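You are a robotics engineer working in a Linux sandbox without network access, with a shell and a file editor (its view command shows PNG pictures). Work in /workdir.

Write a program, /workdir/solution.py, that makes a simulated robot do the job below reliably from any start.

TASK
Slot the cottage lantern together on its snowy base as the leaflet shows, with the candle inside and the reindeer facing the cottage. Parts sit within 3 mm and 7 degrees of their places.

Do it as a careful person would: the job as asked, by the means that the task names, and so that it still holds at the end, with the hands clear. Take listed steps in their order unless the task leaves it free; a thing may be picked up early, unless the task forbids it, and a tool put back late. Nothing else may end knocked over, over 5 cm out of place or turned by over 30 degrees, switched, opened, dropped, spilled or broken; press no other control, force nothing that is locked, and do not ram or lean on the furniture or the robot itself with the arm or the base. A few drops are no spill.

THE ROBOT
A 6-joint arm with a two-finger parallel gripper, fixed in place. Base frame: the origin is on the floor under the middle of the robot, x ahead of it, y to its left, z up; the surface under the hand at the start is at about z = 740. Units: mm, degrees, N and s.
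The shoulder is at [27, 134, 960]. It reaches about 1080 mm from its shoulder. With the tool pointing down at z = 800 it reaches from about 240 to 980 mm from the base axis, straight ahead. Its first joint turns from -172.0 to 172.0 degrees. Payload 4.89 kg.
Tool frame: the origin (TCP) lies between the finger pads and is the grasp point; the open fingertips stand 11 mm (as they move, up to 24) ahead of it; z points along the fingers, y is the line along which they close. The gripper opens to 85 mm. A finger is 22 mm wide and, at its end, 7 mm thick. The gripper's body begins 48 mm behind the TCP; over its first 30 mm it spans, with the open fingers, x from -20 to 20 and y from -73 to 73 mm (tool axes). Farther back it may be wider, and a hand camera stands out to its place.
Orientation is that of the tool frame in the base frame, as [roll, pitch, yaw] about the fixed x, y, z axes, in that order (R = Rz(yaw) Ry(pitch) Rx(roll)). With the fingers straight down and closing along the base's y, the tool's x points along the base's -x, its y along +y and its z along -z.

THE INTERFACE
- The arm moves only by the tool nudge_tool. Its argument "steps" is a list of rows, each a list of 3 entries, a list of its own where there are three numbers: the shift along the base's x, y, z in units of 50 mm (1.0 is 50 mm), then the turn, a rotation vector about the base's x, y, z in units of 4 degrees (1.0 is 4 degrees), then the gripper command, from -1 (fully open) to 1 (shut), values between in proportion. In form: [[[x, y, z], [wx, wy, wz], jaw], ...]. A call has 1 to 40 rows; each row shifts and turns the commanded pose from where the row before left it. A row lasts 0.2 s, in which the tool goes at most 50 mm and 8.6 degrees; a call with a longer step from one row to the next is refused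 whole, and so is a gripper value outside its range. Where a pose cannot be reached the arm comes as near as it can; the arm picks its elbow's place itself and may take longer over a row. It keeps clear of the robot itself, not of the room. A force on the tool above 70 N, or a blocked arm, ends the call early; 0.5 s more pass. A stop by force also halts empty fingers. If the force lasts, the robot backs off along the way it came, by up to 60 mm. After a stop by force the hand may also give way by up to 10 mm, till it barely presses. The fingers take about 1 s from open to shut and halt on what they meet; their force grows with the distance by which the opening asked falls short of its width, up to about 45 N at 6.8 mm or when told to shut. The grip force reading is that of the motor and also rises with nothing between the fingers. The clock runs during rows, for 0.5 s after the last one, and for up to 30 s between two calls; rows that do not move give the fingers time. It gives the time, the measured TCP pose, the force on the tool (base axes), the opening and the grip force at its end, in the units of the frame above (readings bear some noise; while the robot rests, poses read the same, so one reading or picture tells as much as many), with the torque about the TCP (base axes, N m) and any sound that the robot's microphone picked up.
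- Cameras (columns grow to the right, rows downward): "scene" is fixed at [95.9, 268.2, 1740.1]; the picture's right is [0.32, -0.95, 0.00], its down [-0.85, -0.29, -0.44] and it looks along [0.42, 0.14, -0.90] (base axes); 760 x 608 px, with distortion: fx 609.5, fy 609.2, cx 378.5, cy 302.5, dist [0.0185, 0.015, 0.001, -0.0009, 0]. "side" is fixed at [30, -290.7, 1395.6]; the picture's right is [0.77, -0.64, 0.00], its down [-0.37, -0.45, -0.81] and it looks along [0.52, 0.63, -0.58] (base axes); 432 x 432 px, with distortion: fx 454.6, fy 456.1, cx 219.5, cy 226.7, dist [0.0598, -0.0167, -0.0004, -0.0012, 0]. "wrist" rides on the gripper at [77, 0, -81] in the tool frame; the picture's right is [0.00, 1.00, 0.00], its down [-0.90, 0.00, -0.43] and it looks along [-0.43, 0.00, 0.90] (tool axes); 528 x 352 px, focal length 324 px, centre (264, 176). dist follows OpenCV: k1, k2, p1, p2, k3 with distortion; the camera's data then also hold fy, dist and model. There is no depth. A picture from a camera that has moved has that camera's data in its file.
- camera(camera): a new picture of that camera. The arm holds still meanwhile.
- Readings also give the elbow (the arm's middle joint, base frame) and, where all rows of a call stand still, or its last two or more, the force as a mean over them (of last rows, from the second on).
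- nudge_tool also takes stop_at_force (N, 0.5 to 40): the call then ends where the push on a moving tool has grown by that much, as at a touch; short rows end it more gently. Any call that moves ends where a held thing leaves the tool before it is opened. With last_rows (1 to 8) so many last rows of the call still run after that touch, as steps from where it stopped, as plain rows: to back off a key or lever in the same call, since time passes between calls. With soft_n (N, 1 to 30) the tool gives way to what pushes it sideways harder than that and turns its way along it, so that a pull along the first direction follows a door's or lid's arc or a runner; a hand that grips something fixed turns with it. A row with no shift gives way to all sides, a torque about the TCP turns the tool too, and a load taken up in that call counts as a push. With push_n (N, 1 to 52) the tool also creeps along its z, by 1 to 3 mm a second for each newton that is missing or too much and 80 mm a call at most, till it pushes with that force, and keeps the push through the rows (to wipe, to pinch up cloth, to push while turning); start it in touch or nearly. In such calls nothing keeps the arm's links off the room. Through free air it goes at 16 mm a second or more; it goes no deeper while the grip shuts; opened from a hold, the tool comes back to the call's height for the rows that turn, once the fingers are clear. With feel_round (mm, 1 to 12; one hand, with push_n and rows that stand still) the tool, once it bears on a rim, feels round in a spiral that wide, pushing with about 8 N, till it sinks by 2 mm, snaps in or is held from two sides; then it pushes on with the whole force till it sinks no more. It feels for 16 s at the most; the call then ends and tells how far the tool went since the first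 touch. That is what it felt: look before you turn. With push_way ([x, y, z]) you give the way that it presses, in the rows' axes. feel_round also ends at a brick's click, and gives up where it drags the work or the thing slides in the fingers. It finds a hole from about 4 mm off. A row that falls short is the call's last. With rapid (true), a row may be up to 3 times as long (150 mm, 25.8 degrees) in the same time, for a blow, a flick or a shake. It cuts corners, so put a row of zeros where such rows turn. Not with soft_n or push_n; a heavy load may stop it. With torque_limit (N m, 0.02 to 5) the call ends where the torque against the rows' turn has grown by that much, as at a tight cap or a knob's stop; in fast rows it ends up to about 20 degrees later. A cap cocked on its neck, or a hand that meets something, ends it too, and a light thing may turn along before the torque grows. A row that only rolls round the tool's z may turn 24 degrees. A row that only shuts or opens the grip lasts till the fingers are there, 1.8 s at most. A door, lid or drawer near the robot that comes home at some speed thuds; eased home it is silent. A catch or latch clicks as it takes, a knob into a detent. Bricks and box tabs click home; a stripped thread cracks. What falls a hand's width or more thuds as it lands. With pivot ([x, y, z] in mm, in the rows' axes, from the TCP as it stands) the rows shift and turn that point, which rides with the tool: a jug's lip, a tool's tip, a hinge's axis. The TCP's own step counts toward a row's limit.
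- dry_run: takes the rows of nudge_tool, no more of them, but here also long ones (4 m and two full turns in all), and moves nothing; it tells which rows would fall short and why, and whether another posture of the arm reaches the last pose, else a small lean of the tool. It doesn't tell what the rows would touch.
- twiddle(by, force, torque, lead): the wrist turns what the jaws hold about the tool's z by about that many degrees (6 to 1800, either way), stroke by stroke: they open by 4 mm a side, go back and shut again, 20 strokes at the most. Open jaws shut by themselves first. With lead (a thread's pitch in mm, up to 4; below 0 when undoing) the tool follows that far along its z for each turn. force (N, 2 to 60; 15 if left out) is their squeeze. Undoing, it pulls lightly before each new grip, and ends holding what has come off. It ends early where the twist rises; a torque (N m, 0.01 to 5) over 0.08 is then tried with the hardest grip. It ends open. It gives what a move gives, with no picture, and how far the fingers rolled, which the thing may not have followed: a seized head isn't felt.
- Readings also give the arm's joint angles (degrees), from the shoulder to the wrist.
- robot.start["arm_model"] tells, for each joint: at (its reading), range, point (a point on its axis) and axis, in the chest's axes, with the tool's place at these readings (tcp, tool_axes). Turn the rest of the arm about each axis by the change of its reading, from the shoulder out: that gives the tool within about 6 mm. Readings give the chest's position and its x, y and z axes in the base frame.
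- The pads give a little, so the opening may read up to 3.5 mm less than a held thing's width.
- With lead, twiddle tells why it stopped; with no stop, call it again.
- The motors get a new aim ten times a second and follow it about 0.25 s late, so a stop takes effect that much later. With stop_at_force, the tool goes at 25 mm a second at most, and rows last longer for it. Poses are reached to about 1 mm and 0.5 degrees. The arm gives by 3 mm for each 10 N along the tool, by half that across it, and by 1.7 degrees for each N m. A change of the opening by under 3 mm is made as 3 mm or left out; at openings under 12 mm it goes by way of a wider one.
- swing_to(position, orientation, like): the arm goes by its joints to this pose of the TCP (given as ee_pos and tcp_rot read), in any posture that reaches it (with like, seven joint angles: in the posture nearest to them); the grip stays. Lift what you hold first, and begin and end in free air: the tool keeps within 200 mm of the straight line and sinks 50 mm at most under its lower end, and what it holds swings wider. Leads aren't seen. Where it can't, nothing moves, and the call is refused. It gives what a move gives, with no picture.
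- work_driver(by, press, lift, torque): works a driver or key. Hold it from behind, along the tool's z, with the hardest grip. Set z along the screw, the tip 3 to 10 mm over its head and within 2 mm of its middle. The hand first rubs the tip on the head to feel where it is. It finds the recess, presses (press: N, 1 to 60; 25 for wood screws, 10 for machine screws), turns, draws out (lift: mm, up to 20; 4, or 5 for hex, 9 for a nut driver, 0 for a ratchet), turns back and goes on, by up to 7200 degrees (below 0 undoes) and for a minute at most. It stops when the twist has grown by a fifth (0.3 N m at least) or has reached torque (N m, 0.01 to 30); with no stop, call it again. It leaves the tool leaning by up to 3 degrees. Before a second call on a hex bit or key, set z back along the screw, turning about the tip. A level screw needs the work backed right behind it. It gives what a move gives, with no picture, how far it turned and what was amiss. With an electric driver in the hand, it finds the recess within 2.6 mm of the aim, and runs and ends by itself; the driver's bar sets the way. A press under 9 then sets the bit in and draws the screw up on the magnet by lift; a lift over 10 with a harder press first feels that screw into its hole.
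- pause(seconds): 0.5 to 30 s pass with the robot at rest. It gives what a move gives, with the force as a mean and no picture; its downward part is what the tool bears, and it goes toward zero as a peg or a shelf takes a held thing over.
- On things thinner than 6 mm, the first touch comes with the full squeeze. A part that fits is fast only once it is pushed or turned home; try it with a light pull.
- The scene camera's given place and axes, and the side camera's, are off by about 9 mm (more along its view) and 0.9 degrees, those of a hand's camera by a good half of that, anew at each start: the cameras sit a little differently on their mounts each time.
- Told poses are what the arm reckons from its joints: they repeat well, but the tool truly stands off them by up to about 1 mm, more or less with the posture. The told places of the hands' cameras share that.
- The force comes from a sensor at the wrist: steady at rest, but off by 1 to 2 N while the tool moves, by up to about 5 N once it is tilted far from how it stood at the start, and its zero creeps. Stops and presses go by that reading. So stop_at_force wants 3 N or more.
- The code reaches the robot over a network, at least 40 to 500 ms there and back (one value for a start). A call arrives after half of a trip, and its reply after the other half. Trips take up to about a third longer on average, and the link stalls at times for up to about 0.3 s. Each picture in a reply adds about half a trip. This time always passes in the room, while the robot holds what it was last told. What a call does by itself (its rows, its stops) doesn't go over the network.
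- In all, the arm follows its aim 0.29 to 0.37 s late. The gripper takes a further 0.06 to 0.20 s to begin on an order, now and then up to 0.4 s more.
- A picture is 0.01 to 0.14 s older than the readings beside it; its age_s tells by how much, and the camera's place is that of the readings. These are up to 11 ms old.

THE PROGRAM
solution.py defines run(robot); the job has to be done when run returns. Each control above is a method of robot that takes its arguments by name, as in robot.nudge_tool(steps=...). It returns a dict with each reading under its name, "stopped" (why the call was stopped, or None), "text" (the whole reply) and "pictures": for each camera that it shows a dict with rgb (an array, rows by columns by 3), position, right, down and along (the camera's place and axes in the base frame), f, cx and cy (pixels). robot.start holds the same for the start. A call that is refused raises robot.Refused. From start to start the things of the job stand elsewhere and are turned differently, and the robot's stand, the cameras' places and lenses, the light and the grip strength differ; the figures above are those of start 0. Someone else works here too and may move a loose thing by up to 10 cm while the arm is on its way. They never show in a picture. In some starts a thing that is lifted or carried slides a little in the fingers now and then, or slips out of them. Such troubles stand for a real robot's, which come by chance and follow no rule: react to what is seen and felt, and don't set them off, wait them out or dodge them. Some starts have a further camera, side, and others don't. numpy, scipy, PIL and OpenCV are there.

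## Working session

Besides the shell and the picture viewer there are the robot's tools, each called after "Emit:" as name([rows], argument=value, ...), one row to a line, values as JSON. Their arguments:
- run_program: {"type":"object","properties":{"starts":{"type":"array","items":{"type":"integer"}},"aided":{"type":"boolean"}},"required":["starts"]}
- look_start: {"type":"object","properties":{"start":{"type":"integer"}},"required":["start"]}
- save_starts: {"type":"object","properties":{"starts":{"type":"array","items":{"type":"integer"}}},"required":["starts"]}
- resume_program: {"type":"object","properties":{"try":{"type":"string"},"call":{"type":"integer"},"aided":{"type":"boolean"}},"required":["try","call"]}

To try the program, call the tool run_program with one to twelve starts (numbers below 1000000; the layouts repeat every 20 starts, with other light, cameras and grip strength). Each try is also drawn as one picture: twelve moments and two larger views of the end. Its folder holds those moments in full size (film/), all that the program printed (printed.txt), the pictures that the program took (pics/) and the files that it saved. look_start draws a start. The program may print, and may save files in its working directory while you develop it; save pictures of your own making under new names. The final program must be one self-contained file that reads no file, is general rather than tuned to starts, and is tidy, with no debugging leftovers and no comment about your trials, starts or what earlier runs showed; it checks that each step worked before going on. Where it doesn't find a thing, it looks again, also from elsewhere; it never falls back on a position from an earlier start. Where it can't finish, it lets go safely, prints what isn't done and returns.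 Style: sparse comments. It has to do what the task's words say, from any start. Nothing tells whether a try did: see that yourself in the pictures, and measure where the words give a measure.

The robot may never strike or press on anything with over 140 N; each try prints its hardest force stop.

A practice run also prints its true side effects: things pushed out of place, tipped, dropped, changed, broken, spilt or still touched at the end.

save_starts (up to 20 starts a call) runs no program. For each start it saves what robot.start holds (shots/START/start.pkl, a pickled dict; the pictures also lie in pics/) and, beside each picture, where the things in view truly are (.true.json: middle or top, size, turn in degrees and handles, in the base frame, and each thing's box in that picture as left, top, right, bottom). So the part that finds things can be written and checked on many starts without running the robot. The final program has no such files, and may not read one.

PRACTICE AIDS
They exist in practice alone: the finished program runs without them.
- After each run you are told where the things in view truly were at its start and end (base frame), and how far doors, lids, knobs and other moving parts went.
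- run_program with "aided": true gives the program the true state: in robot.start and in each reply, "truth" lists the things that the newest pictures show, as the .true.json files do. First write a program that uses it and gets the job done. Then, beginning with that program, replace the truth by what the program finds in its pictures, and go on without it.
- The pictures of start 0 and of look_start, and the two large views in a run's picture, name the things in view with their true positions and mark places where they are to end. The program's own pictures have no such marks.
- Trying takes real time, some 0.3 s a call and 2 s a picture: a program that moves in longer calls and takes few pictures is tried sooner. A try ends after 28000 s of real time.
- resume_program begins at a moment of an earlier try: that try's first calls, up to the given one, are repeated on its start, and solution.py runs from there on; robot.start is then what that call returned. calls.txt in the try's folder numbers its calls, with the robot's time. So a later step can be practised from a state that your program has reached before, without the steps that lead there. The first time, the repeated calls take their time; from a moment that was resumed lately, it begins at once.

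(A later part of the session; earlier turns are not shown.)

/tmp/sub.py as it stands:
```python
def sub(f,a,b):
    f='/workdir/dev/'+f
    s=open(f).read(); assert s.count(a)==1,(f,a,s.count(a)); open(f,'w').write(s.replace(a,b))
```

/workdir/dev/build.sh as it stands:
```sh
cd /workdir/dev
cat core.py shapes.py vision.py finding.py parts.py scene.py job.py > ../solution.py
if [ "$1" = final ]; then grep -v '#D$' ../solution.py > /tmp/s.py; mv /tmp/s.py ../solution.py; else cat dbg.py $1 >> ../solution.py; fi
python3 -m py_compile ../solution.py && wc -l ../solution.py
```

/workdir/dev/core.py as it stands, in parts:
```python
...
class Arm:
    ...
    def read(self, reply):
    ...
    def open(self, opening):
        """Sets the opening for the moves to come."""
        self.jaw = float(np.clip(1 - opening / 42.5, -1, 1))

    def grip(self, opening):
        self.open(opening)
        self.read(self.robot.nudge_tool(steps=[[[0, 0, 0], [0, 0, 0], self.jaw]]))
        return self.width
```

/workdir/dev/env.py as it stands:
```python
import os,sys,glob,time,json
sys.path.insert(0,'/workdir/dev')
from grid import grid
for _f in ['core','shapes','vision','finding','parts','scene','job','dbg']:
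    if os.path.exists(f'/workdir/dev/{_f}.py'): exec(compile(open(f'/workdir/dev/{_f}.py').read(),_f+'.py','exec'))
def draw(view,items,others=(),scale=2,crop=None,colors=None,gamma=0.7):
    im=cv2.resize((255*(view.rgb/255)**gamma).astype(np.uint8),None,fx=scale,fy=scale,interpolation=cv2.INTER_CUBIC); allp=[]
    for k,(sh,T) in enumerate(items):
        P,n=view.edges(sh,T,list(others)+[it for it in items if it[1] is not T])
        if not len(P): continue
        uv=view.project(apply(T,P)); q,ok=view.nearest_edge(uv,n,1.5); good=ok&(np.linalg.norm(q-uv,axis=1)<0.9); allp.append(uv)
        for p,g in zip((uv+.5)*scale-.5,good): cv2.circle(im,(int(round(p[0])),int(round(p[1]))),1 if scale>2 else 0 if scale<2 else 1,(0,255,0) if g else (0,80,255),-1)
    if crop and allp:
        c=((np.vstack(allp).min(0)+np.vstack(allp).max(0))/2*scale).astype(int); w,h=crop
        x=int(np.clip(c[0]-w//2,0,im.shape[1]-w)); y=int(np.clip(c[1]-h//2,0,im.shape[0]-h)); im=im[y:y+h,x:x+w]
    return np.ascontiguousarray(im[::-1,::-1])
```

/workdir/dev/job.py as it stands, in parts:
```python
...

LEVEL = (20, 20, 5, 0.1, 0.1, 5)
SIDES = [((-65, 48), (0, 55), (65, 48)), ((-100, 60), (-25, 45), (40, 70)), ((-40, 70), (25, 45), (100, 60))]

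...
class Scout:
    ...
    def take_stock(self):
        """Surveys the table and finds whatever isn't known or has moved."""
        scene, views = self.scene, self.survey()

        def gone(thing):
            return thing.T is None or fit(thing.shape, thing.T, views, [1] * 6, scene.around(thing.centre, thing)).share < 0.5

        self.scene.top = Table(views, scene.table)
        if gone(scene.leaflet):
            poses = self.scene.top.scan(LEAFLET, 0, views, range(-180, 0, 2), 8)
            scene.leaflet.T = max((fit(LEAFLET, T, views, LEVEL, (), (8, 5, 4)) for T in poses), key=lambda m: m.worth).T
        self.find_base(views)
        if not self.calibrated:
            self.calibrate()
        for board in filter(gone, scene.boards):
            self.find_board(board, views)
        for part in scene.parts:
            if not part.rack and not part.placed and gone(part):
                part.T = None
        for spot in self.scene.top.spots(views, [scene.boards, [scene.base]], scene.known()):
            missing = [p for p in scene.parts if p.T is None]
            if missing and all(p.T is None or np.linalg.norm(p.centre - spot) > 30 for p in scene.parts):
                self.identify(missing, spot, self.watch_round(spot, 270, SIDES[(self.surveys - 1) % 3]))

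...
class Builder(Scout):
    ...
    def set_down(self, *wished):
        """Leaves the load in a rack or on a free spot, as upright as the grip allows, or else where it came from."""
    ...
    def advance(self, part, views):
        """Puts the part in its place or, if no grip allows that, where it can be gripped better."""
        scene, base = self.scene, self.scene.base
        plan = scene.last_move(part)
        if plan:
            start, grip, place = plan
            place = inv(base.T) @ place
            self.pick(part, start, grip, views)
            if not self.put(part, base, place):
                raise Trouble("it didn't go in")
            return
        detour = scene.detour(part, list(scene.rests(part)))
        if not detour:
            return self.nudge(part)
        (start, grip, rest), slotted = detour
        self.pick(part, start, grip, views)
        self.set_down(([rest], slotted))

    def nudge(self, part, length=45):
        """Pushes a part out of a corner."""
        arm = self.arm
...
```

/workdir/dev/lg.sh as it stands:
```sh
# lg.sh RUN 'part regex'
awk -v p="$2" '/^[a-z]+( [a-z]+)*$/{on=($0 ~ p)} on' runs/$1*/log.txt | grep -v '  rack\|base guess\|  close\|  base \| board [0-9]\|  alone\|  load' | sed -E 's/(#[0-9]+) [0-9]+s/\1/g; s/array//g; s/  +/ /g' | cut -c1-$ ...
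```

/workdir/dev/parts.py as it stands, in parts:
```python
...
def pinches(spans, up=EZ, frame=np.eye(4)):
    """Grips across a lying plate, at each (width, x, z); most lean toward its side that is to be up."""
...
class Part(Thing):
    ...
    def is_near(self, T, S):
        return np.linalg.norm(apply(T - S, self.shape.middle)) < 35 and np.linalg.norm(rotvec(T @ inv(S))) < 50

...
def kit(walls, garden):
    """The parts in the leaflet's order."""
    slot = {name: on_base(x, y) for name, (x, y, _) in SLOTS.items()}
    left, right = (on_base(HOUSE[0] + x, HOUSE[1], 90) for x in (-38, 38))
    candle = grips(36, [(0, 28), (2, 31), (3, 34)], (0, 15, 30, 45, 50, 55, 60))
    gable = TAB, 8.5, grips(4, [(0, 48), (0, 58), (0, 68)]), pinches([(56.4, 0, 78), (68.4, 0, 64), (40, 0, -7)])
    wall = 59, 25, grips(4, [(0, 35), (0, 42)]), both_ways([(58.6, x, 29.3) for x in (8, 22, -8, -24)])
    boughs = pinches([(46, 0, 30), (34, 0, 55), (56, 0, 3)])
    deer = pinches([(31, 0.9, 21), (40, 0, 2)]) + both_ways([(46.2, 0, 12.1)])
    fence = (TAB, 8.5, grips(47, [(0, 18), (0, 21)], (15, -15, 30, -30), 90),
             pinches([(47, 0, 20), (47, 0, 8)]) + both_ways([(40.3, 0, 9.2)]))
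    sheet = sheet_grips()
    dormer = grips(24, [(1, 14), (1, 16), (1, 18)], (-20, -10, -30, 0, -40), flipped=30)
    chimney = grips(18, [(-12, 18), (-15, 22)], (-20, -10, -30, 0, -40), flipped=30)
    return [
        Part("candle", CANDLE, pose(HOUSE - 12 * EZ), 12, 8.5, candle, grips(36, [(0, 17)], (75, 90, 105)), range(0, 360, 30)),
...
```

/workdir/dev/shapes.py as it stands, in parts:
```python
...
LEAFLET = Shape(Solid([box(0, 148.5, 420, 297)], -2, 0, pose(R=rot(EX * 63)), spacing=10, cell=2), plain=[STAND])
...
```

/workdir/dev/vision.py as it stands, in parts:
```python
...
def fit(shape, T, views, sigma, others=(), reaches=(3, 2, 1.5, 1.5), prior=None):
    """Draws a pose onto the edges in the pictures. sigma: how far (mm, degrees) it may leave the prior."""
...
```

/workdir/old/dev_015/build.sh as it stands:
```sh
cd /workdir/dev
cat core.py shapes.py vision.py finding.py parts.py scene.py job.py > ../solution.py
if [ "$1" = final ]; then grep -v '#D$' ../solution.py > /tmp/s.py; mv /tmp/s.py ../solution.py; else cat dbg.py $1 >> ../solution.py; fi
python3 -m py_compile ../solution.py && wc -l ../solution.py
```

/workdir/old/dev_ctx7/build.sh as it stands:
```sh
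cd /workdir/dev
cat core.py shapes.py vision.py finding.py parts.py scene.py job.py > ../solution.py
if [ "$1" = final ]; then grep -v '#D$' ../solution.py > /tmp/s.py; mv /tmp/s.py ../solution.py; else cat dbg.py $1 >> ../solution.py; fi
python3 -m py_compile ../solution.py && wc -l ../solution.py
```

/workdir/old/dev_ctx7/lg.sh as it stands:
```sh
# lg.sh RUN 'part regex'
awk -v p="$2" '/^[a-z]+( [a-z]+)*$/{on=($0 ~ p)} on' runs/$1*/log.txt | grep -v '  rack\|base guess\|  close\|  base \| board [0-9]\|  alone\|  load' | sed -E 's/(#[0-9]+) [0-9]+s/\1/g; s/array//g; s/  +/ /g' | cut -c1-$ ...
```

```bash
cd /workdir; python3 - <<'E'
exec(open('/tmp/sub.py').read())
sub('parts.py','pinches([(46, 0, 30), (34, 0, 55), (56, 0, 3)])','pinches([(46, 0, 28.8), (34, 0, 53.8), (56, 0, 3)])')
E
bash dev/lg.sh 025_start62 'wall' 125 | grep -v "spot\| out \|pinch" | awk 'NR<=50' | grep -v "seat (0, -\|seat (-\|seat (1\|seat (3"
```

```text
left wall
#38 sight 0.88 377 [-0.5 0.4 0.2 0.1 -0. 0.1]
 near [ 0.1 -0. 0.5 0.5 0. -0. ] tilt 0 grip 4 False [ 0. 0. 54.4]
 grip 4.1 force [ 0.4 0.2 -0.7] err [ 0.6 -0.2 -0.8 -0.1 -0.3 0.1]
 seat (0, 0) [-0.4 0.7 69.4 0.3 -0.1 0. ] -> [ 0.2 0.2 0.6 0.2 -0. 0. ] F [0.4 0.8 1.4] True
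 sight 0.79 361 [-0.7 0.1 0.1 0.4 0.1 0.3]

right wall
#43 sight 0.89 373 [-0.3 0.2 0.1 0.1 0.1 0.1]
 near [ 0.6 -0.9 0.5 -0.4 -0.2 -0.3] tilt 0 grip 4 False [ 0. 0. 54.4]
 grip 4.1 force [ 2.1 0.8 -0.3] err [ 0.1 -0.1 0. -0.1 0.3 0.2]
 found right wall [561.7 712. 784.2 -48. 50.5 93.7] 61 ('err', ([ 1. , -1.5, 0.4]), 61)
#48 sight 0.94 405 [-0.5 0.5 0.2 -0.2 -0.3 -0.2]
#49 sight 0.88 873 [ 0.7 -0.7 -0. 0.2 0.1 0.4]
 near [ 0.2 -0.2 0.1 0.1 -0. -0.2] tilt 16 grip 4 False [25.6 0. 36.2]
 grip 4.1 force [0.7 1.2 0.4] err [ 1. -0.1 -0.1 -0.2 0.1 0.2]
#51 rest 1 True (([577.7, 603.2, 786. , 76.9, -64.1, 76.9]), 15)
 seat (0, 0) [60.4 -0.4 0. -0.2 -0.2 0.1] -> [44.2 -1.8 0.4 -0.2 0.1 0.3] F [ 1.3 -0.4 2.1] True
 seat (0, 4) [60.6 3.9 0.3 -0.3 -0.2 -0.1] -> [51.7 2.8 0.4 -0.3 -0.1 0.1] F [ 0.1 -0.4 1.1] True
 seat (0, 0) [68.7 -0.7 0.2 -0.3 0.3 -0.1] -> [51.5 -1.8 0.3 -0.3 0.2 0.2] F [ 0.5 -0.1 1.6] True
 seat (0, 0.8) [68.2 1.7 -0.6 0.2 0. -0.3] -> [51.8 0.5 -1.1 0.2 -0.2 0.1] F [0.1 0.6 0.8] True
 seat (0, 1.6) [68.5 1.5 0.6 -0.3 0. -0.3] -> [51.5 0.3 0.2 -0.3 -0.1 -0. ] F [-0.2 0.7 1.4] True
 rest 4 True False
 rest 8 True (([587.8, 545.6, 786. , -61.5, -73.9, -61.6]), 15)
 seat (0, 0) [65.1 0.4 0.2 -0.1 -0.4 -0.3] -> [51.4 1.2 1. -0.1 -0.3 -0.3] F [1. 0.1 0.2] True
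 seat (0, 4) [68.1 3.9 0.4 -0.1 -0.4 -0.3] -> [51.4 4.9 0.9 -0.1 -0.2 -0.5] F [ 0.7 -0.5 -0.4] True
 seat (0, 0) [67.8 0. 0.5 -0.1 0. -0.1] -> [51.3 0.7 0.8 -0.1 0.1 -0.1] F [0.5 0.3 0.5] True
 seat (0, 0.8) [67.8 0.1 0.1 -0.1 0. -0.1] -> [51.3 1.7 1.2 -0.1 0.1 -0.1] F [1.7 0.7 0.1] True
 found right wall [589.3 535.7 797.3 -87.2 73. 69.1] 77 ('err', ([ 0.3, -1.2, -0.4]), 103)
#59 sight 0.91 428 [-0.2 0.2 -0.5 -0.3 -0.2 -0.1]
#60 sight 0.92 799 [ 0.5 -0.5 0.4 -0.2 -0. 0.2]
 near [ 0.3 -0.4 -0.1 -0.4 -0.1 -0.2] tilt 13 grip 4 False [22.4 0. 29.3]
 grip 4.1 force [ 0.6 0.2 -0.6] err [ 0. 1.1 -0.2 0.2 0.2 0.2]
#62 rest 1 True (([577.3, 603.4, 786.1, 76.9, -64.1, 76.9]), 0)
 seat (0, 0) [21.5 -0.4 0.3 -0.1 0.1 -0. ] -> [-1.4 -0.5 0.6 0. 0.2 -0. ] F [-0.3 -0.9 7.6] False
#65 sight 0.89 388 [-0.9 -0.1 2.1 0.2 0.1 -0.3]
#66 sight 0.88 782 [-0.6 -0.3 -0.2 -0.1 0.1 -0.5]
 near [ 0.2 -0. 0.1 0. -0.1 0.4] tilt 45 grip 4 False [ 8.8 0. 43.8]
 grip 4.1 force [0.8 1.4 1.2] err [-0.1 0.8 0.2 0.1 -0.1 -0.1]
```

```bash
cd /workdir; for s in 68 77; do echo == $s; grep -a "^[a-z ]*$\|TROUBLE\|found\|near \|rest .*(" runs/025_start$s/log.txt | sed -E 's/(#[0-9]+ [0-9]+s )+//; s/array//g; s/  +/ /g; s/near \[[^]]*\]//; s/\(.err.*//' | grep -av '^$' | awk '/^[a-z ]+$/&&!/TROUBLE/{if(t)printf "%s",b; b=$0"\n"; t=0; next} {b=b substr($0,1,80)"\n"} /TROUBLE|found/{t=1} END{if(t)printf "%s",b}'; done
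```

```text
== 68
 found chimney roof [630.1 390.2 759.1 0. 0.1 -92.1] 0 
 found dormer roof [613.2 529.8 758.9 0.1 -0.1 77. ] 0 
 found candle [ 735.4 -166.6 755. -0. -0.1 63.4] 0 
reindeer
  tilt 0 grip 4 False [-6. 0. 34.4]
TROUBLE reindeer it slipped out of the fingers
 found reindeer [ 770.3 -149. 757.2 -77.4 55. -54.7] 90 
  tilt 30 grip 31 True [ 0.9 -24.7 24.6]
 rest 1 True (([712.1, 388.6, 754.6, 0.1, 0. , -92.1]), 60)
  tilt 0 grip 4 False [-6. 0. 34.4]
right fence
  tilt 15 grip 47 False [ 0. 2.5 27.3]
TROUBLE right fence it slipped out of the fingers
 found right fence [750.9 3.2 757.2 76.5 54.9 55.2] 89 
  tilt 40 grip 47 True [ 0. 22.4 25.8]
 rest 1 True (([713. , -72.8, 754.8, -0.1, -0.1, 80.3]), 50)
  tilt 15 grip 47 False [ 0. 2.5 27.3]
TROUBLE right fence it slipped out of the fingers
 found right fence [697.5 -74.1 757. 74.4 -59.8 -60. ] 90 
  tilt 40 grip 47 True [ 0. 22.4 25.8]
 rest 1 True (([769.1, 516.7, 754.6, 0. , -0.1, 87.9]), 51)
TROUBLE right fence it slipped out of the fingers
 found right fence [768.6 516.1 754.6 0.9 0.8 88.2] 1 
  tilt 15 grip 47 False [ 0. 2.5 30.3]
== 77
 found chimney roof [ 518. 564.5 759.1 0.5 0.2 -144.1] 0 
 found dormer roof [475.7 702. 755.9 -0.9 -15.3 -0.3] 15 
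 found candle [ 533.4 -69.5 755.2 0.3 0.1 -143.9] 0 
reindeer
  tilt 0 grip 4 False [-6. 0. 34.4]
TROUBLE reindeer it slipped out of the fingers
 found reindeer [597.8 234. 742.6 -70.7 67.3 -66.5] 90 
  tilt 50 grip 46.2 True [ 9.2 -21.2 12.1]
 rest 1 True (([617.8, 535.3, 770.1, -72.3, -67.2, -72.5]), 42)
 found reindeer [617.4 533.4 762.9 -66.7 -61.5 -76.3] 82 
  tilt 8 grip 4 False [25.8 0. 27.8]
TROUBLE reindeer it slipped out of the fingers
 found reindeer [617. 533.9 763. -66.3 -61.4 -76.2] 82 
  tilt 8 grip 4 False [25.8 0. 27.8]
 rest 1 True (([622.4, 597.2, 770.7, 66.2, -71.4, 66.1]), 0)
TROUBLE reindeer it slipped out of the fingers
 found reindeer [704.6 598.3 774. -21.8 122.4 11.7] 56 
  tilt 11 grip 4 False [-19.7 0. 10.5]
 rest 1 True (([675.9, 58.3, 765.6, 68.5, 69.6, -68.4]), 45)
  tilt 20 grip 4 False [-32.9 0. 36. ]
 rest 1 True (([621.1, 579.6, 766. , 72.5, 67.3, -72.3]), 15)
  tilt 35 grip 4 False [-20.8 0. 38.5]
 rest 1 True (([675. , 134. , 755.3, -0.2, -0.1, 91.1]), 60)
  tilt 0 grip 4 False [-6. 0. 34.4]
```

```bash
cd /workdir; python3 dev/show.py 025_start62 "[50,51,52,53,54,55]" fit; bash dev/lg.sh 025_start62 'right wall' 125 | grep -a "#5[0-9]\|TROUBLE" | cut -c1-100
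```

```text
TROUBLE right wall it slipped out of the fingers
#51 rest 1 True (([577.7, 603.2, 786. , 76.9, -64.1, 76.9]), 15)
TROUBLE right wall it slipped out of the fingers
#56 #57 #58 spot [600. 573. 748.1] right wall 0.83/1118
#59 sight 0.91 428 [-0.2 0.2 -0.5 -0.3 -0.2 -0.1]
TROUBLE right wall it slipped out of the fingers
```

View /workdir/v/a.jpg

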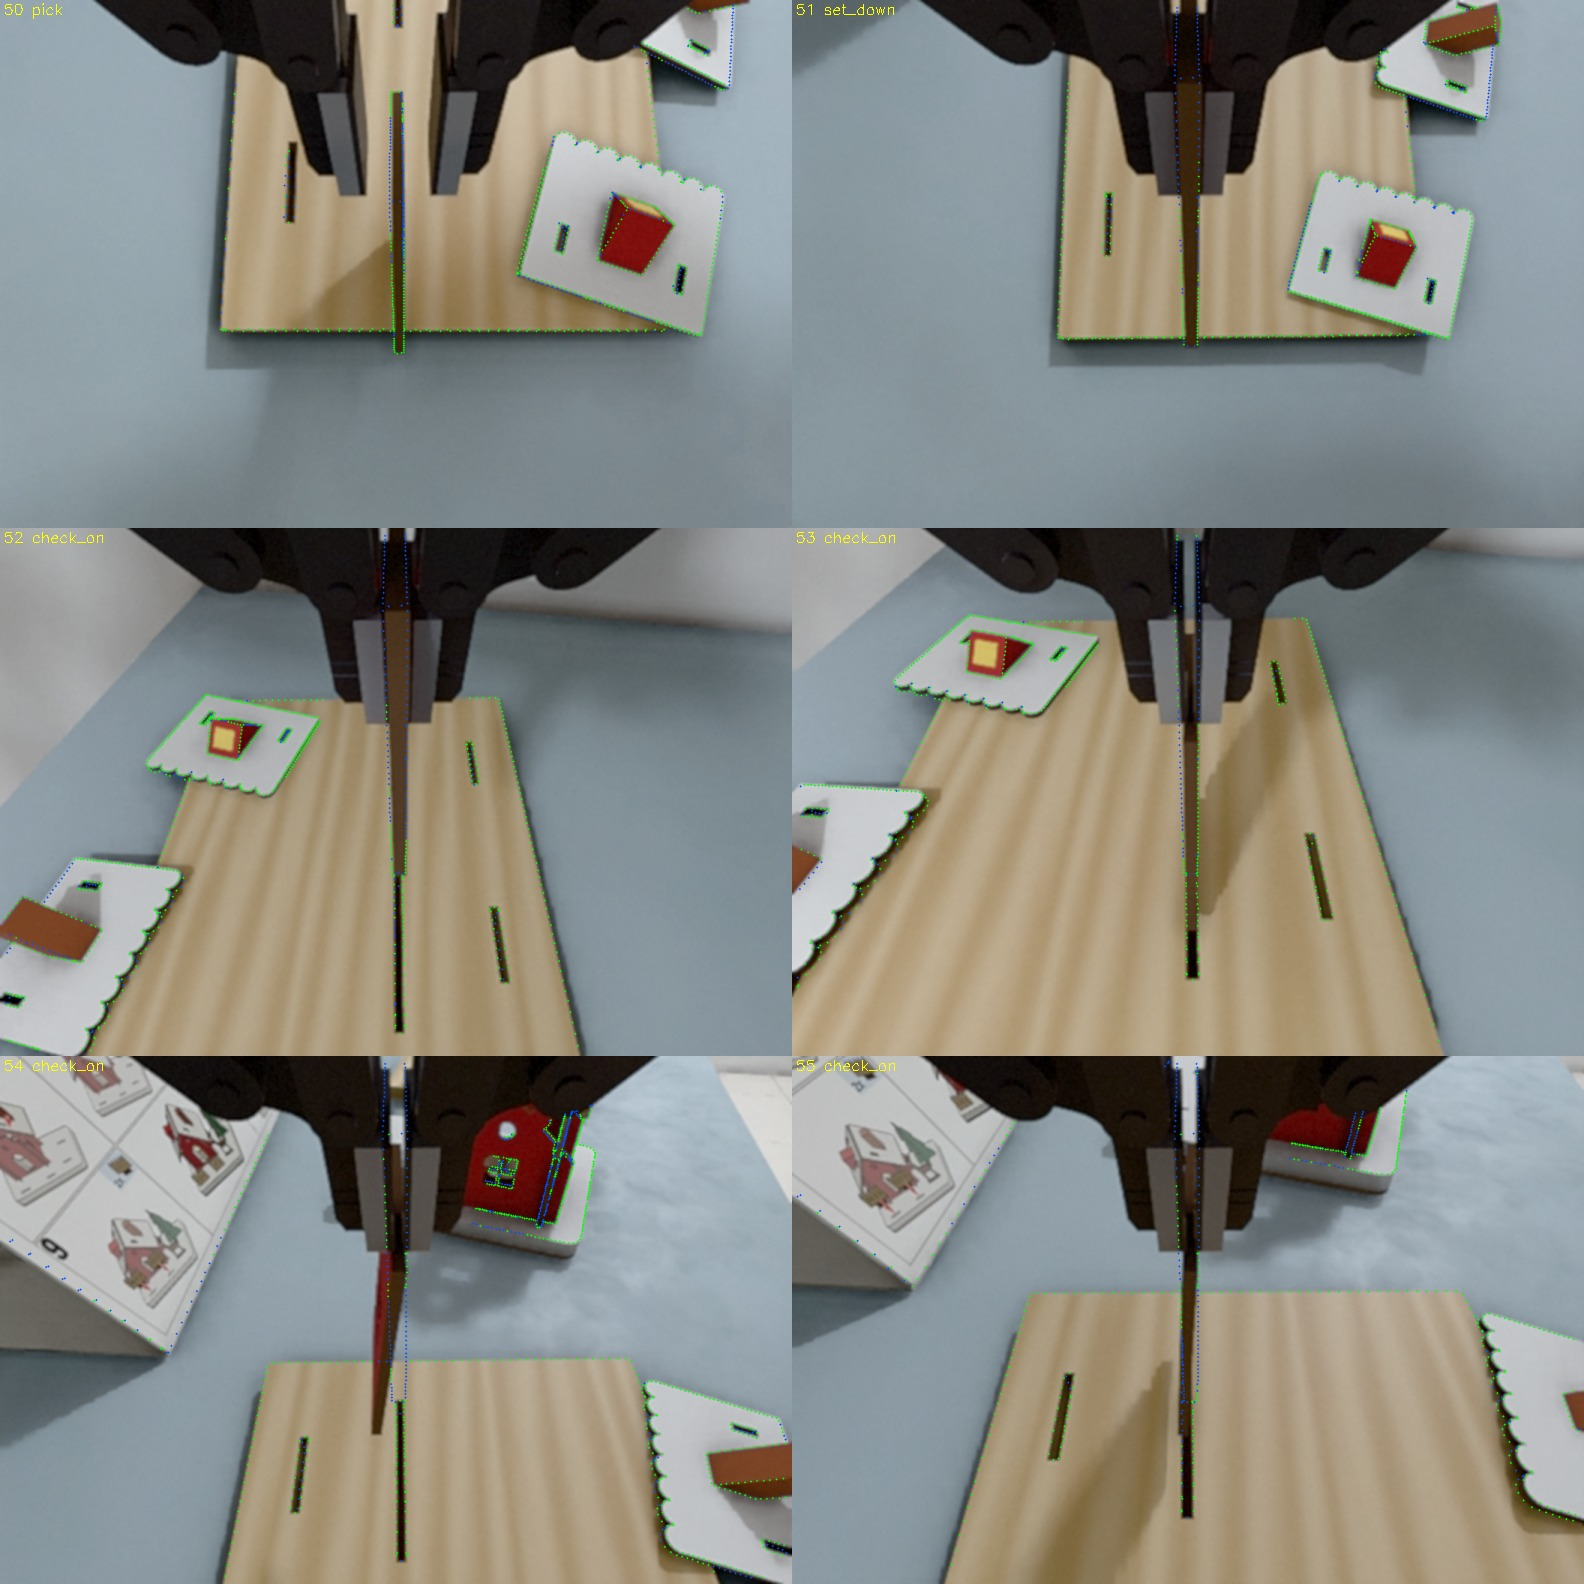

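```bash
cd /workdir; python3 - <<'E'
exec(open('/tmp/sub.py').read())
sub('job.py','''        self.set_down(([rest], slotted))
''','''        self.set_down(([rest], slotted))
        if not part.is_near(part.T, rest):
            grip.cost += 10
''')
sub('job.py','''LEVEL = (20, 20, 5, 0.1, 0.1, 5)
''','')
sub('job.py','''            scene.leaflet.T = max((fit(LEAFLET, T, views, LEVEL, (), (8, 5, 4)) for T in poses), key=lambda m: m.worth).T
''','''            matches = [fit(LEAFLET, T, views, (20, 20, 5, 0.1, 0.1, 5), (), (8, 5, 4)) for T in poses]
            scene.leaflet.T = max(matches, key=lambda m: m.worth).T
''')
E
bash dev/build.sh; cat > dev/sum.sh <<'E'
# sum.sh RUN : one line per start
for d in runs/$1_*; do echo "$(basename $d) $(tail -qn2 $d/printed.txt | tr '\n' ' ' | cut -c1-120) | troubles $(grep -ac TROUBLE $d/log.txt) found $(grep -ac ' found' $d/log.txt) nudges $(grep -ac nudge $d/log.txt) seats $(grep -ac ' seat' $d/log.txt)"; done
E
```

```text
1757 ../solution.py
```

Emit:
run_program(starts=[71,74,62,75,76,78,79,80,81,83], aided=true)

```text
start 71: the program ran to its end; ended at 1018 s after 551 calls; force stops 0; side effects: none; picture: runs/027_start71/film.png
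truly, at the start (base frame, mm): snowy base middle [517.0, 320.0, 748.0], turned -22.0 degrees; battery candle middle [343.0, 16.0, 766.0], turned 3.0 degrees; door gable middle [585.0, 576.0, 796.0], turned -80.0 degrees; window gable middle [562.0, 704.0, 796.0], turned -80.0 degrees; side wall middle [511.0, 694.0, 772.0], turned -80.0 degrees; side wall middle [534.0, 566.0, 772.0], turned -80.0 degrees; dormer roof middle [390.0, 652.0, 766.0], turned -77.0 degrees; chimney roof middle [453.0, 550.0, 772.0], turned -80.0 degrees; tabbed fir half middle [589.0, 102.0, 787.0], turned -88.0 degrees; pointed fir half middle [592.0, 14.0, 789.0], turned -88.0 degrees; reindeer middle [595.0, -71.0, 783.0], turned -88.0 degrees; picket fence middle [520.0, 61.0, 764.0], turned -88.0 degrees; picket fence middle [524.0, -38.0, 764.0], turned -88.0 degrees; garden board middle [522.0, 11.0, 747.0], turned -88.0 degrees; cottage lantern leaflet middle [764.0, 359.0, 873.0], turned -91.0 degrees
truly, at the end (base frame, mm): snowy base middle [516.0, 320.0, 748.0], turned -22.0 degrees; battery candle middle [494.0, 348.0, 770.0], turned -10.0 degrees; door gable middle [481.0, 319.0, 797.0], turned -22.0 degrees; window gable middle [505.0, 378.0, 797.0], turned -22.0 degrees; side wall middle [528.0, 334.0, 785.0], turned 68.0 degrees; side wall middle [458.0, 363.0, 786.0], turned 68.0 degrees; dormer roof middle [458.0, 363.0, 832.0], turned -22.0 degrees; chimney roof middle [533.0, 333.0, 837.0], turned -22.0 degrees; tabbed fir half middle [589.0, 320.0, 788.0], turned -22.0 degrees; pointed fir half middle [589.0, 320.0, 802.0], turned 68.0 degrees; reindeer middle [557.0, 262.0, 784.0], turned -22.0 degrees; picket fence middle [430.0, 294.0, 765.0], turned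 158.0 degrees; picket fence middle [499.0, 266.0, 765.0], turned -22.0 degrees; cottage lantern leaflet middle [764.0, 359.0, 873.0], turned -91.0 degrees; garden board middle [522.0, 11.0, 747.0], turned -88.0 degrees; wall board middle [493.0, 625.0, 747.0], turned -80.0 degrees
candle: it wasn't found
placed 12 clock 1016

start 74: the program ran to its end; ended at 1110 s after 535 calls; force stops 0; side effects: none; picture: runs/027_start74/film.png
truly, at the start (base frame, mm): snowy base middle [599.0, 219.0, 748.0], turned 3.0 degrees; battery candle middle [593.0, -86.0, 781.0], turned 40.0 degrees; door gable middle [720.0, 532.0, 796.0], turned -93.0 degrees; window gable middle [727.0, 662.0, 796.0], turned -93.0 degrees; side wall middle [675.0, 665.0, 772.0], turned -93.0 degrees; side wall middle [668.0, 535.0, 772.0], turned -93.0 degrees; dormer roof middle [597.0, 654.0, 766.0], turned -29.0 degrees; chimney roof middle [586.0, 538.0, 772.0], turned -93.0 degrees; tabbed fir half middle [737.0, 37.0, 787.0], turned -96.0 degrees; pointed fir half middle [727.0, -50.0, 789.0], turned -96.0 degrees; reindeer middle [718.0, -135.0, 783.0], turned -96.0 degrees; picket fence middle [663.0, 7.0, 764.0], turned -96.0 degrees; picket fence middle [652.0, -92.0, 764.0], turned -96.0 degrees; garden board middle [658.0, -43.0, 747.0], turned -96.0 degrees
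truly, at the end (base frame, mm): snowy base middle [598.0, 219.0, 748.0], turned 3.0 degrees; battery candle middle [566.0, 235.0, 770.0], turned 120.0 degrees; door gable middle [567.0, 203.0, 797.0], turned 3.0 degrees; window gable middle [564.0, 267.0, 797.0], turned 3.0 degrees; side wall middle [603.0, 237.0, 785.0], turned 93.0 degrees; side wall middle [527.0, 234.0, 786.0], turned 93.0 degrees; dormer roof middle [527.0, 233.0, 832.0], turned 3.0 degrees; chimney roof middle [608.0, 238.0, 837.0], turned 3.0 degrees; tabbed fir half middle [664.0, 250.0, 788.0], turned 3.0 degrees; pointed fir half middle [663.0, 250.0, 802.0], turned 93.0 degrees; reindeer middle [659.0, 184.0, 784.0], turned 3.0 degrees; picket fence middle [531.0, 159.0, 765.0], turned -177.0 degrees; picket fence middle [605.0, 163.0, 765.0], turned 3.0 degrees; garden board middle [656.0, -43.0, 747.0], turned -96.0 degrees; cottage lantern leaflet middle [972.0, 225.0, 873.0], turned -96.0 degrees
tabbed fir half: it slipped out of the fingers
right fence: it slipped out of the fingers
right fence: it slipped out of the fingers
placed 12 clock 1107

start 62: the program ran to its end; ended at 876 s after 439 calls; force stops 0; side effects: none; picture: runs/027_start62/film.png
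truly, at the start (base frame, mm): snowy base middle [570.0, 295.0, 748.0], turned -9.0 degrees; battery candle middle [711.0, -37.0, 758.0], turned -100.0 degrees; door gable middle [633.0, 585.0, 796.0], turned -79.0 degrees; window gable middle [610.0, 713.0, 796.0], turned -79.0 degrees; side wall middle [558.0, 704.0, 772.0], turned -79.0 degrees; side wall middle [582.0, 576.0, 772.0], turned -79.0 degrees; dormer roof middle [441.0, 703.0, 766.0], turned 83.0 degrees; chimney roof middle [413.0, 548.0, 766.0], turned -4.0 degrees; tabbed fir half middle [630.0, 96.0, 787.0], turned -94.0 degrees; pointed fir half middle [624.0, 8.0, 789.0], turned -94.0 degrees; reindeer middle [618.0, -76.0, 783.0], turned -94.0 degrees; picket fence middle [558.0, 63.0, 764.0], turned -94.0 degrees; picket fence middle [551.0, -37.0, 764.0], turned -94.0 degrees; garden board middle [554.0, 13.0, 747.0], turned -94.0 degrees
truly, at the end (base frame, mm): snowy base middle [570.0, 295.0, 748.0], turned -9.0 degrees; battery candle middle [541.0, 318.0, 770.0], turned 163.0 degrees; door gable middle [536.0, 286.0, 797.0], turned -10.0 degrees; window gable middle [546.0, 350.0, 797.0], turned -9.0 degrees; side wall middle [578.0, 312.0, 785.0], turned 81.0 degrees; side wall middle [504.0, 324.0, 786.0], turned 81.0 degrees; dormer roof middle [503.0, 324.0, 832.0], turned -9.0 degrees; chimney roof middle [583.0, 311.0, 837.0], turned -9.0 degrees; tabbed fir half middle [641.0, 311.0, 788.0], turned -9.0 degrees; pointed fir half middle [641.0, 311.0, 802.0], turned 81.0 degrees; reindeer middle [622.0, 248.0, 784.0], turned -9.0 degrees; picket fence middle [492.0, 251.0, 765.0], turned 171.0 degrees; picket fence middle [565.0, 239.0, 765.0], turned -9.0 degrees; garden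 board middle [554.0, 12.0, 747.0], turned -94.0 degrees; cottage lantern leaflet middle [864.0, 321.0, 873.0], turned -83.0 degrees
pointed fir half: it slipped out of the fingers
placed 12 clock 873

start 75: the program ran to its end; ended at 1007 s after 486 calls; force stops 0; side effects: none; picture: runs/027_start75/film.png
truly, at the start (base frame, mm): snowy base middle [519.0, 257.0, 748.0], turned -18.0 degrees; battery candle middle [683.0, -123.0, 766.0], turned 51.0 degrees; door gable middle [616.0, 451.0, 796.0], turned -88.0 degrees; window gable middle [610.0, 581.0, 796.0], turned -88.0 degrees; side wall middle [558.0, 578.0, 772.0], turned -88.0 degrees; side wall middle [564.0, 449.0, 772.0], turned -88.0 degrees; dormer roof middle [476.0, 576.0, 766.0], turned -88.0 degrees; chimney roof middle [496.0, 475.0, 772.0], turned -81.0 degrees; tabbed fir half middle [619.0, -10.0, 787.0], turned -92.0 degrees; pointed fir half middle [616.0, -98.0, 789.0], turned -92.0 degrees; reindeer middle [613.0, -183.0, 783.0], turned -92.0 degrees; picket fence middle [548.0, -45.0, 764.0], turned -92.0 degrees; picket fence middle [545.0, -145.0, 764.0], turned -92.0 degrees; wall board middle [531.0, 512.0, 747.0], turned -88.0 degrees; garden board middle [546.0, -95.0, 747.0], turned -92.0 degrees
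truly, at the end (base frame, mm): snowy base middle [520.0, 257.0, 748.0], turned -18.0 degrees; battery candle middle [494.0, 285.0, 770.0], turned 43.0 degrees; door gable middle [485.0, 253.0, 797.0], turned -18.0 degrees; window gable middle [504.0, 314.0, 797.0], turned -18.0 degrees; side wall middle [531.0, 272.0, 785.0], turned 72.0 degrees; side wall middle [458.0, 295.0, 785.0], turned 72.0 degrees; dormer roof middle [458.0, 296.0, 832.0], turned -18.0 degrees; chimney roof middle [535.0, 271.0, 837.0], turned -18.0 degrees; tabbed fir half middle [592.0, 264.0, 788.0], turned -18.0 degrees; pointed fir half middle [592.0, 264.0, 802.0], turned 73.0 degrees; reindeer middle [564.0, 203.0, 784.0], turned -18.0 degrees; picket fence middle [436.0, 225.0, 765.0], turned 162.0 degrees; picket fence middle [506.0, 203.0, 765.0], turned -18.0 degrees; cottage lantern leaflet middle [875.0, 190.0, 873.0], turned -100.0 degrees; garden board middle [546.0, -95.0, 747.0], turned -92.0 degrees; wall board middle [531.0, 512.0, 747.0], turned -88.0 degrees
reindeer: it slipped out of the fingers
reindeer: it slipped out of the fingers
reindeer: it slipped out of the fingers
placed 12 clock 1004

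start 76: the program ran to its end; ended at 1041 s after 498 calls; force stops 0; side effects: none; picture: runs/027_start76/film.png
truly, at the start (base frame, mm): snowy base middle [565.0, 216.0, 748.0], turned 67.0 degrees; battery candle middle [515.0, -179.0, 781.0], turned -67.0 degrees; door gable middle [677.0, 439.0, 796.0], turned -89.0 degrees; window gable middle [674.0, 569.0, 796.0], turned -89.0 degrees; side wall middle [622.0, 568.0, 772.0], turned -89.0 degrees; side wall middle [625.0, 438.0, 772.0], turned -89.0 degrees; dormer roof middle [491.0, 561.0, 766.0], turned -176.0 degrees; chimney roof middle [488.0, 446.0, 772.0], turned -5.0 degrees; tabbed fir half middle [671.0, 15.0, 787.0], turned -91.0 degrees; pointed fir half middle [670.0, -73.0, 789.0], turned -91.0 degrees; reindeer middle [668.0, -158.0, 783.0], turned -91.0 degrees; picket fence middle [600.0, -22.0, 764.0], turned -91.0 degrees; picket fence middle [599.0, -122.0, 764.0], turned -91.0 degrees; garden board middle [600.0, -72.0, 747.0], turned -91.0 degrees
truly, at the end (base frame, mm): snowy base middle [565.0, 216.0, 748.0], turned 67.0 degrees; battery candle middle [537.0, 194.0, 770.0], turned 171.0 degrees; door gable middle [566.0, 181.0, 797.0], turned 67.0 degrees; window gable middle [507.0, 206.0, 797.0], turned 67.0 degrees; side wall middle [551.0, 229.0, 786.0], turned 157.0 degrees; side wall middle [522.0, 158.0, 785.0], turned 157.0 degrees; dormer roof middle [522.0, 157.0, 832.0], turned 67.0 degrees; chimney roof middle [553.0, 232.0, 837.0], turned 67.0 degrees; tabbed fir half middle [566.0, 289.0, 788.0], turned 67.0 degrees; pointed fir half middle [566.0, 289.0, 802.0], turned 157.0 degrees; reindeer middle [623.0, 256.0, 784.0], turned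 67.0 degrees; picket fence middle [590.0, 130.0, 765.0], turned -113.0 degrees; picket fence middle [619.0, 198.0, 765.0], turned -113.0 degrees; garden board middle [600.0, -72.0, 747.0], turned -91.0 degrees; cottage lantern leaflet middle [899.0, 177.0, 873.0], turned -82.0 degrees; wall board middle [595.0, 502.0, 747.0], turned -89.0 degrees
left wall: it slipped out of the fingers
placed 12 clock 1038

start 78: the program ran to its end; ended at 808 s after 423 calls; force stops 0; side effects: none; picture: runs/027_start78/film.png
truly, at the start (base frame, mm): snowy base middle [550.0, 261.0, 748.0], turned -152.0 degrees; battery candle middle [705.0, -115.0, 758.0], turned -89.0 degrees; door gable middle [624.0, 508.0, 796.0], turned -93.0 degrees; window gable middle [631.0, 638.0, 796.0], turned -93.0 degrees; side wall middle [579.0, 640.0, 772.0], turned -93.0 degrees; side wall middle [572.0, 511.0, 772.0], turned -93.0 degrees; dormer roof middle [490.0, 658.0, 766.0], turned -112.0 degrees; chimney roof middle [447.0, 517.0, 772.0], turned -34.0 degrees; tabbed fir half middle [622.0, 73.0, 787.0], turned -93.0 degrees; pointed fir half middle [618.0, -14.0, 789.0], turned -93.0 degrees; reindeer middle [614.0, -99.0, 783.0], turned -93.0 degrees; picket fence middle [550.0, 39.0, 764.0], turned -93.0 degrees; picket fence middle [546.0, -61.0, 764.0], turned -93.0 degrees; garden board middle [548.0, -11.0, 747.0], turned -93.0 degrees
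truly, at the end (base frame, mm): snowy base middle [551.0, 262.0, 748.0], turned -152.0 degrees; battery candle middle [588.0, 261.0, 770.0], turned -54.0 degrees; door gable middle [573.0, 289.0, 797.0], turned 27.0 degrees; window gable middle [603.0, 232.0, 797.0], turned 28.0 degrees; side wall middle [554.0, 243.0, 786.0], turned -62.0 degrees; side wall middle [622.0, 278.0, 786.0], turned -62.0 degrees; dormer roof middle [622.0, 279.0, 832.0], turned -152.0 degrees; chimney roof middle [550.0, 241.0, 837.0], turned -152.0 degrees; tabbed fir half middle [505.0, 206.0, 788.0], turned 28.0 degrees; pointed fir half middle [505.0, 206.0, 802.0], turned -62.0 degrees; reindeer middle [481.0, 268.0, 784.0], turned -153.0 degrees; picket fence middle [588.0, 344.0, 765.0], turned 28.0 degrees; picket fence middle [522.0, 310.0, 765.0], turned -152.0 degrees; garden board middle [548.0, -11.0, 747.0], turned -93.0 degrees; cottage lantern leaflet middle [868.0, 260.0, 873.0], turned -71.0 degrees; wall board middle [547.0, 577.0, 747.0], turned -93.0 degrees
placed 12 clock 806

start 79: the program ran to its end; ended at 848 s after 424 calls; force stops 0; side effects: none; picture: runs/027_start79/film.png
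truly, at the start (base frame, mm): snowy base middle [567.0, 298.0, 748.0], turned -2.0 degrees; battery candle middle [407.0, -39.0, 766.0], turned -146.0 degrees; door gable middle [626.0, 506.0, 796.0], turned -87.0 degrees; window gable middle [620.0, 635.0, 796.0], turned -87.0 degrees; side wall middle [568.0, 633.0, 772.0], turned -87.0 degrees; side wall middle [575.0, 503.0, 772.0], turned -87.0 degrees; dormer roof middle [498.0, 622.0, 766.0], turned 170.0 degrees; chimney roof middle [395.0, 494.0, 766.0], turned 93.0 degrees; tabbed fir half middle [651.0, 72.0, 787.0], turned -95.0 degrees; pointed fir half middle [643.0, -15.0, 789.0], turned -95.0 degrees; reindeer middle [635.0, -100.0, 783.0], turned -95.0 degrees; picket fence middle [577.0, 41.0, 764.0], turned -95.0 degrees; picket fence middle [569.0, -59.0, 764.0], turned -95.0 degrees; wall board middle [541.0, 566.0, 747.0], turned -87.0 degrees
truly, at the end (base frame, mm): snowy base middle [567.0, 298.0, 748.0], turned -2.0 degrees; battery candle middle [536.0, 318.0, 770.0], turned -101.0 degrees; door gable middle [534.0, 286.0, 797.0], turned -2.0 degrees; window gable middle [537.0, 350.0, 797.0], turned 178.0 degrees; side wall middle [574.0, 316.0, 786.0], turned 88.0 degrees; side wall middle [498.0, 319.0, 786.0], turned 88.0 degrees; dormer roof middle [497.0, 319.0, 832.0], turned -2.0 degrees; chimney roof middle [578.0, 316.0, 837.0], turned -2.0 degrees; tabbed fir half middle [635.0, 323.0, 788.0], turned -2.0 degrees; pointed fir half middle [635.0, 323.0, 802.0], turned 88.0 degrees; reindeer middle [624.0, 258.0, 784.0], turned -2.0 degrees; picket fence middle [494.0, 245.0, 765.0], turned 177.0 degrees; picket fence middle [568.0, 242.0, 765.0], turned -2.0 degrees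; cottage lantern leaflet middle [877.0, 221.0, 873.0], turned -87.0 degrees; garden board middle [571.0, -9.0, 747.0], turned -95.0 degrees; wall board middle [540.0, 566.0, 747.0], turned -87.0 degrees
window gable: it slipped out of the fingers
placed 12 clock 845

start 80: the program ran to its end; ended at 795 s after 421 calls; force stops 0; side effects: none; picture: runs/027_start80/film.png
truly, at the start (base frame, mm): snowy base middle [521.0, 375.0, 748.0], turned -8.0 degrees; battery candle middle [424.0, -18.0, 781.0], turned -146.0 degrees; door gable middle [565.0, 549.0, 796.0], turned -97.0 degrees; window gable middle [580.0, 678.0, 796.0], turned -97.0 degrees; side wall middle [529.0, 684.0, 772.0], turned -97.0 degrees; side wall middle [513.0, 555.0, 772.0], turned -97.0 degrees; dormer roof middle [424.0, 715.0, 766.0], turned -86.0 degrees; chimney roof middle [400.0, 578.0, 772.0], turned 158.0 degrees; tabbed fir half middle [594.0, 120.0, 787.0], turned -96.0 degrees; pointed fir half middle [585.0, 33.0, 789.0], turned -96.0 degrees; reindeer middle [576.0, -52.0, 783.0], turned -96.0 degrees; picket fence middle [520.0, 90.0, 764.0], turned -96.0 degrees; picket fence middle [510.0, -10.0, 764.0], turned -96.0 degrees
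truly, at the end (base frame, mm): snowy base middle [521.0, 375.0, 748.0], turned -8.0 degrees; battery candle middle [491.0, 396.0, 770.0], turned 18.0 degrees; door gable middle [487.0, 365.0, 797.0], turned -8.0 degrees; window gable middle [496.0, 429.0, 797.0], turned -8.0 degrees; side wall middle [529.0, 392.0, 785.0], turned 82.0 degrees; side wall middle [454.0, 402.0, 785.0], turned 82.0 degrees; dormer roof middle [453.0, 402.0, 832.0], turned -8.0 degrees; chimney roof middle [534.0, 392.0, 837.0], turned -8.0 degrees; tabbed fir half middle [591.0, 394.0, 788.0], turned -8.0 degrees; pointed fir half middle [591.0, 394.0, 802.0], turned 82.0 degrees; reindeer middle [575.0, 329.0, 784.0], turned -8.0 degrees; picket fence middle [444.0, 329.0, 765.0], turned 172.0 degrees; picket fence middle [517.0, 319.0, 765.0], turned 173.0 degrees; cottage lantern leaflet middle [791.0, 323.0, 873.0], turned -85.0 degrees; garden board middle [513.0, 40.0, 747.0], turned -96.0 degrees; wall board middle [491.0, 623.0, 747.0], turned -97.0 degrees
placed 12 clock 792

start 81: the program ran to its end; ended at 807 s after 402 calls; force stops 0; side effects: none; picture: runs/027_start81/film.png
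truly, at the start (base frame, mm): snowy base middle [539.0, 193.0, 748.0], turned -152.0 degrees; battery candle middle [764.0, -146.0, 758.0], turned -89.0 degrees; door gable middle [682.0, 435.0, 796.0], turned -90.0 degrees; window gable middle [682.0, 565.0, 796.0], turned -90.0 degrees; side wall middle [630.0, 565.0, 772.0], turned -90.0 degrees; side wall middle [630.0, 435.0, 772.0], turned -90.0 degrees; dormer roof middle [548.0, 567.0, 766.0], turned -90.0 degrees; chimney roof middle [445.0, 425.0, 766.0], turned 118.0 degrees; tabbed fir half middle [670.0, 18.0, 787.0], turned -90.0 degrees; pointed fir half middle [670.0, -70.0, 789.0], turned -90.0 degrees; reindeer middle [670.0, -155.0, 783.0], turned -90.0 degrees; picket fence middle [600.0, -20.0, 764.0], turned -90.0 degrees; picket fence middle [600.0, -120.0, 764.0], turned -90.0 degrees; wall board middle [600.0, 500.0, 747.0], turned -90.0 degrees
truly, at the end (base frame, mm): snowy base middle [539.0, 193.0, 748.0], turned -152.0 degrees; battery candle middle [575.0, 192.0, 770.0], turned 49.0 degrees; door gable middle [561.0, 221.0, 797.0], turned 28.0 degrees; window gable middle [591.0, 164.0, 797.0], turned -152.0 degrees; side wall middle [542.0, 175.0, 786.0], turned -62.0 degrees; side wall middle [609.0, 211.0, 786.0], turned -62.0 degrees; dormer roof middle [610.0, 211.0, 832.0], turned -152.0 degrees; chimney roof middle [538.0, 173.0, 837.0], turned -152.0 degrees; tabbed fir half middle [493.0, 137.0, 788.0], turned -152.0 degrees; pointed fir half middle [493.0, 137.0, 802.0], turned -62.0 degrees; reindeer middle [469.0, 200.0, 784.0], turned -152.0 degrees; picket fence middle [575.0, 276.0, 765.0], turned 28.0 degrees; picket fence middle [509.0, 241.0, 765.0], turned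 -152.0 degrees; garden board middle [600.0, -70.0, 747.0], turned -90.0 degrees; cottage lantern leaflet middle [884.0, 233.0, 873.0], turned -99.0 degrees; wall board middle [598.0, 500.0, 747.0], turned -90.0 degrees
placed 12 clock 804

start 83: the program ran to its end; ended at 933 s after 502 calls; force stops 0; side effects: none; picture: runs/027_start83/film.png
truly, at the start (base frame, mm): snowy base middle [661.0, 195.0, 748.0], turned -60.0 degrees; battery candle middle [511.0, -101.0, 766.0], turned 15.0 degrees; door gable middle [732.0, 435.0, 796.0], turned -90.0 degrees; window gable middle [732.0, 565.0, 796.0], turned -90.0 degrees; side wall middle [680.0, 565.0, 772.0], turned -90.0 degrees; side wall middle [680.0, 435.0, 772.0], turned -90.0 degrees; dormer roof middle [603.0, 600.0, 766.0], turned -145.0 degrees; chimney roof middle [501.0, 431.0, 766.0], turned 31.0 degrees; tabbed fir half middle [755.0, 2.0, 787.0], turned -89.0 degrees; pointed fir half middle [756.0, -86.0, 789.0], turned -89.0 degrees; reindeer middle [758.0, -171.0, 783.0], turned -89.0 degrees; picket fence middle [686.0, -38.0, 764.0], turned -89.0 degrees; picket fence middle [687.0, -138.0, 764.0], turned -89.0 degrees; garden board middle [686.0, -88.0, 747.0], turned -89.0 degrees
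truly, at the end (base frame, mm): snowy base middle [662.0, 195.0, 748.0], turned -60.0 degrees; battery candle middle [662.0, 232.0, 770.0], turned 93.0 degrees; door gable middle [634.0, 216.0, 797.0], turned -59.0 degrees; window gable middle [689.0, 248.0, 797.0], turned -59.0 degrees; side wall middle [681.0, 199.0, 785.0], turned 30.0 degrees; side wall middle [642.0, 264.0, 786.0], turned 30.0 degrees; dormer roof middle [642.0, 265.0, 832.0], turned -60.0 degrees; chimney roof middle [682.0, 195.0, 837.0], turned -60.0 degrees; tabbed fir half middle [720.0, 151.0, 788.0], turned -60.0 degrees; pointed fir half middle [720.0, 152.0, 802.0], turned 30.0 degrees; reindeer middle [659.0, 125.0, 784.0], turned -60.0 degrees; picket fence middle [578.0, 227.0, 765.0], turned 120.0 degrees; picket fence middle [615.0, 163.0, 765.0], turned -59.0 degrees; garden board middle [686.0, -88.0, 747.0], turned -89.0 degrees; cottage lantern leaflet middle [964.0, 195.0, 873.0], turned -86.0 degrees; wall board middle [650.0, 500.0, 747.0], turned -90.0 degrees
reindeer: it slipped out of the fingers
placed 12 clock 930
```

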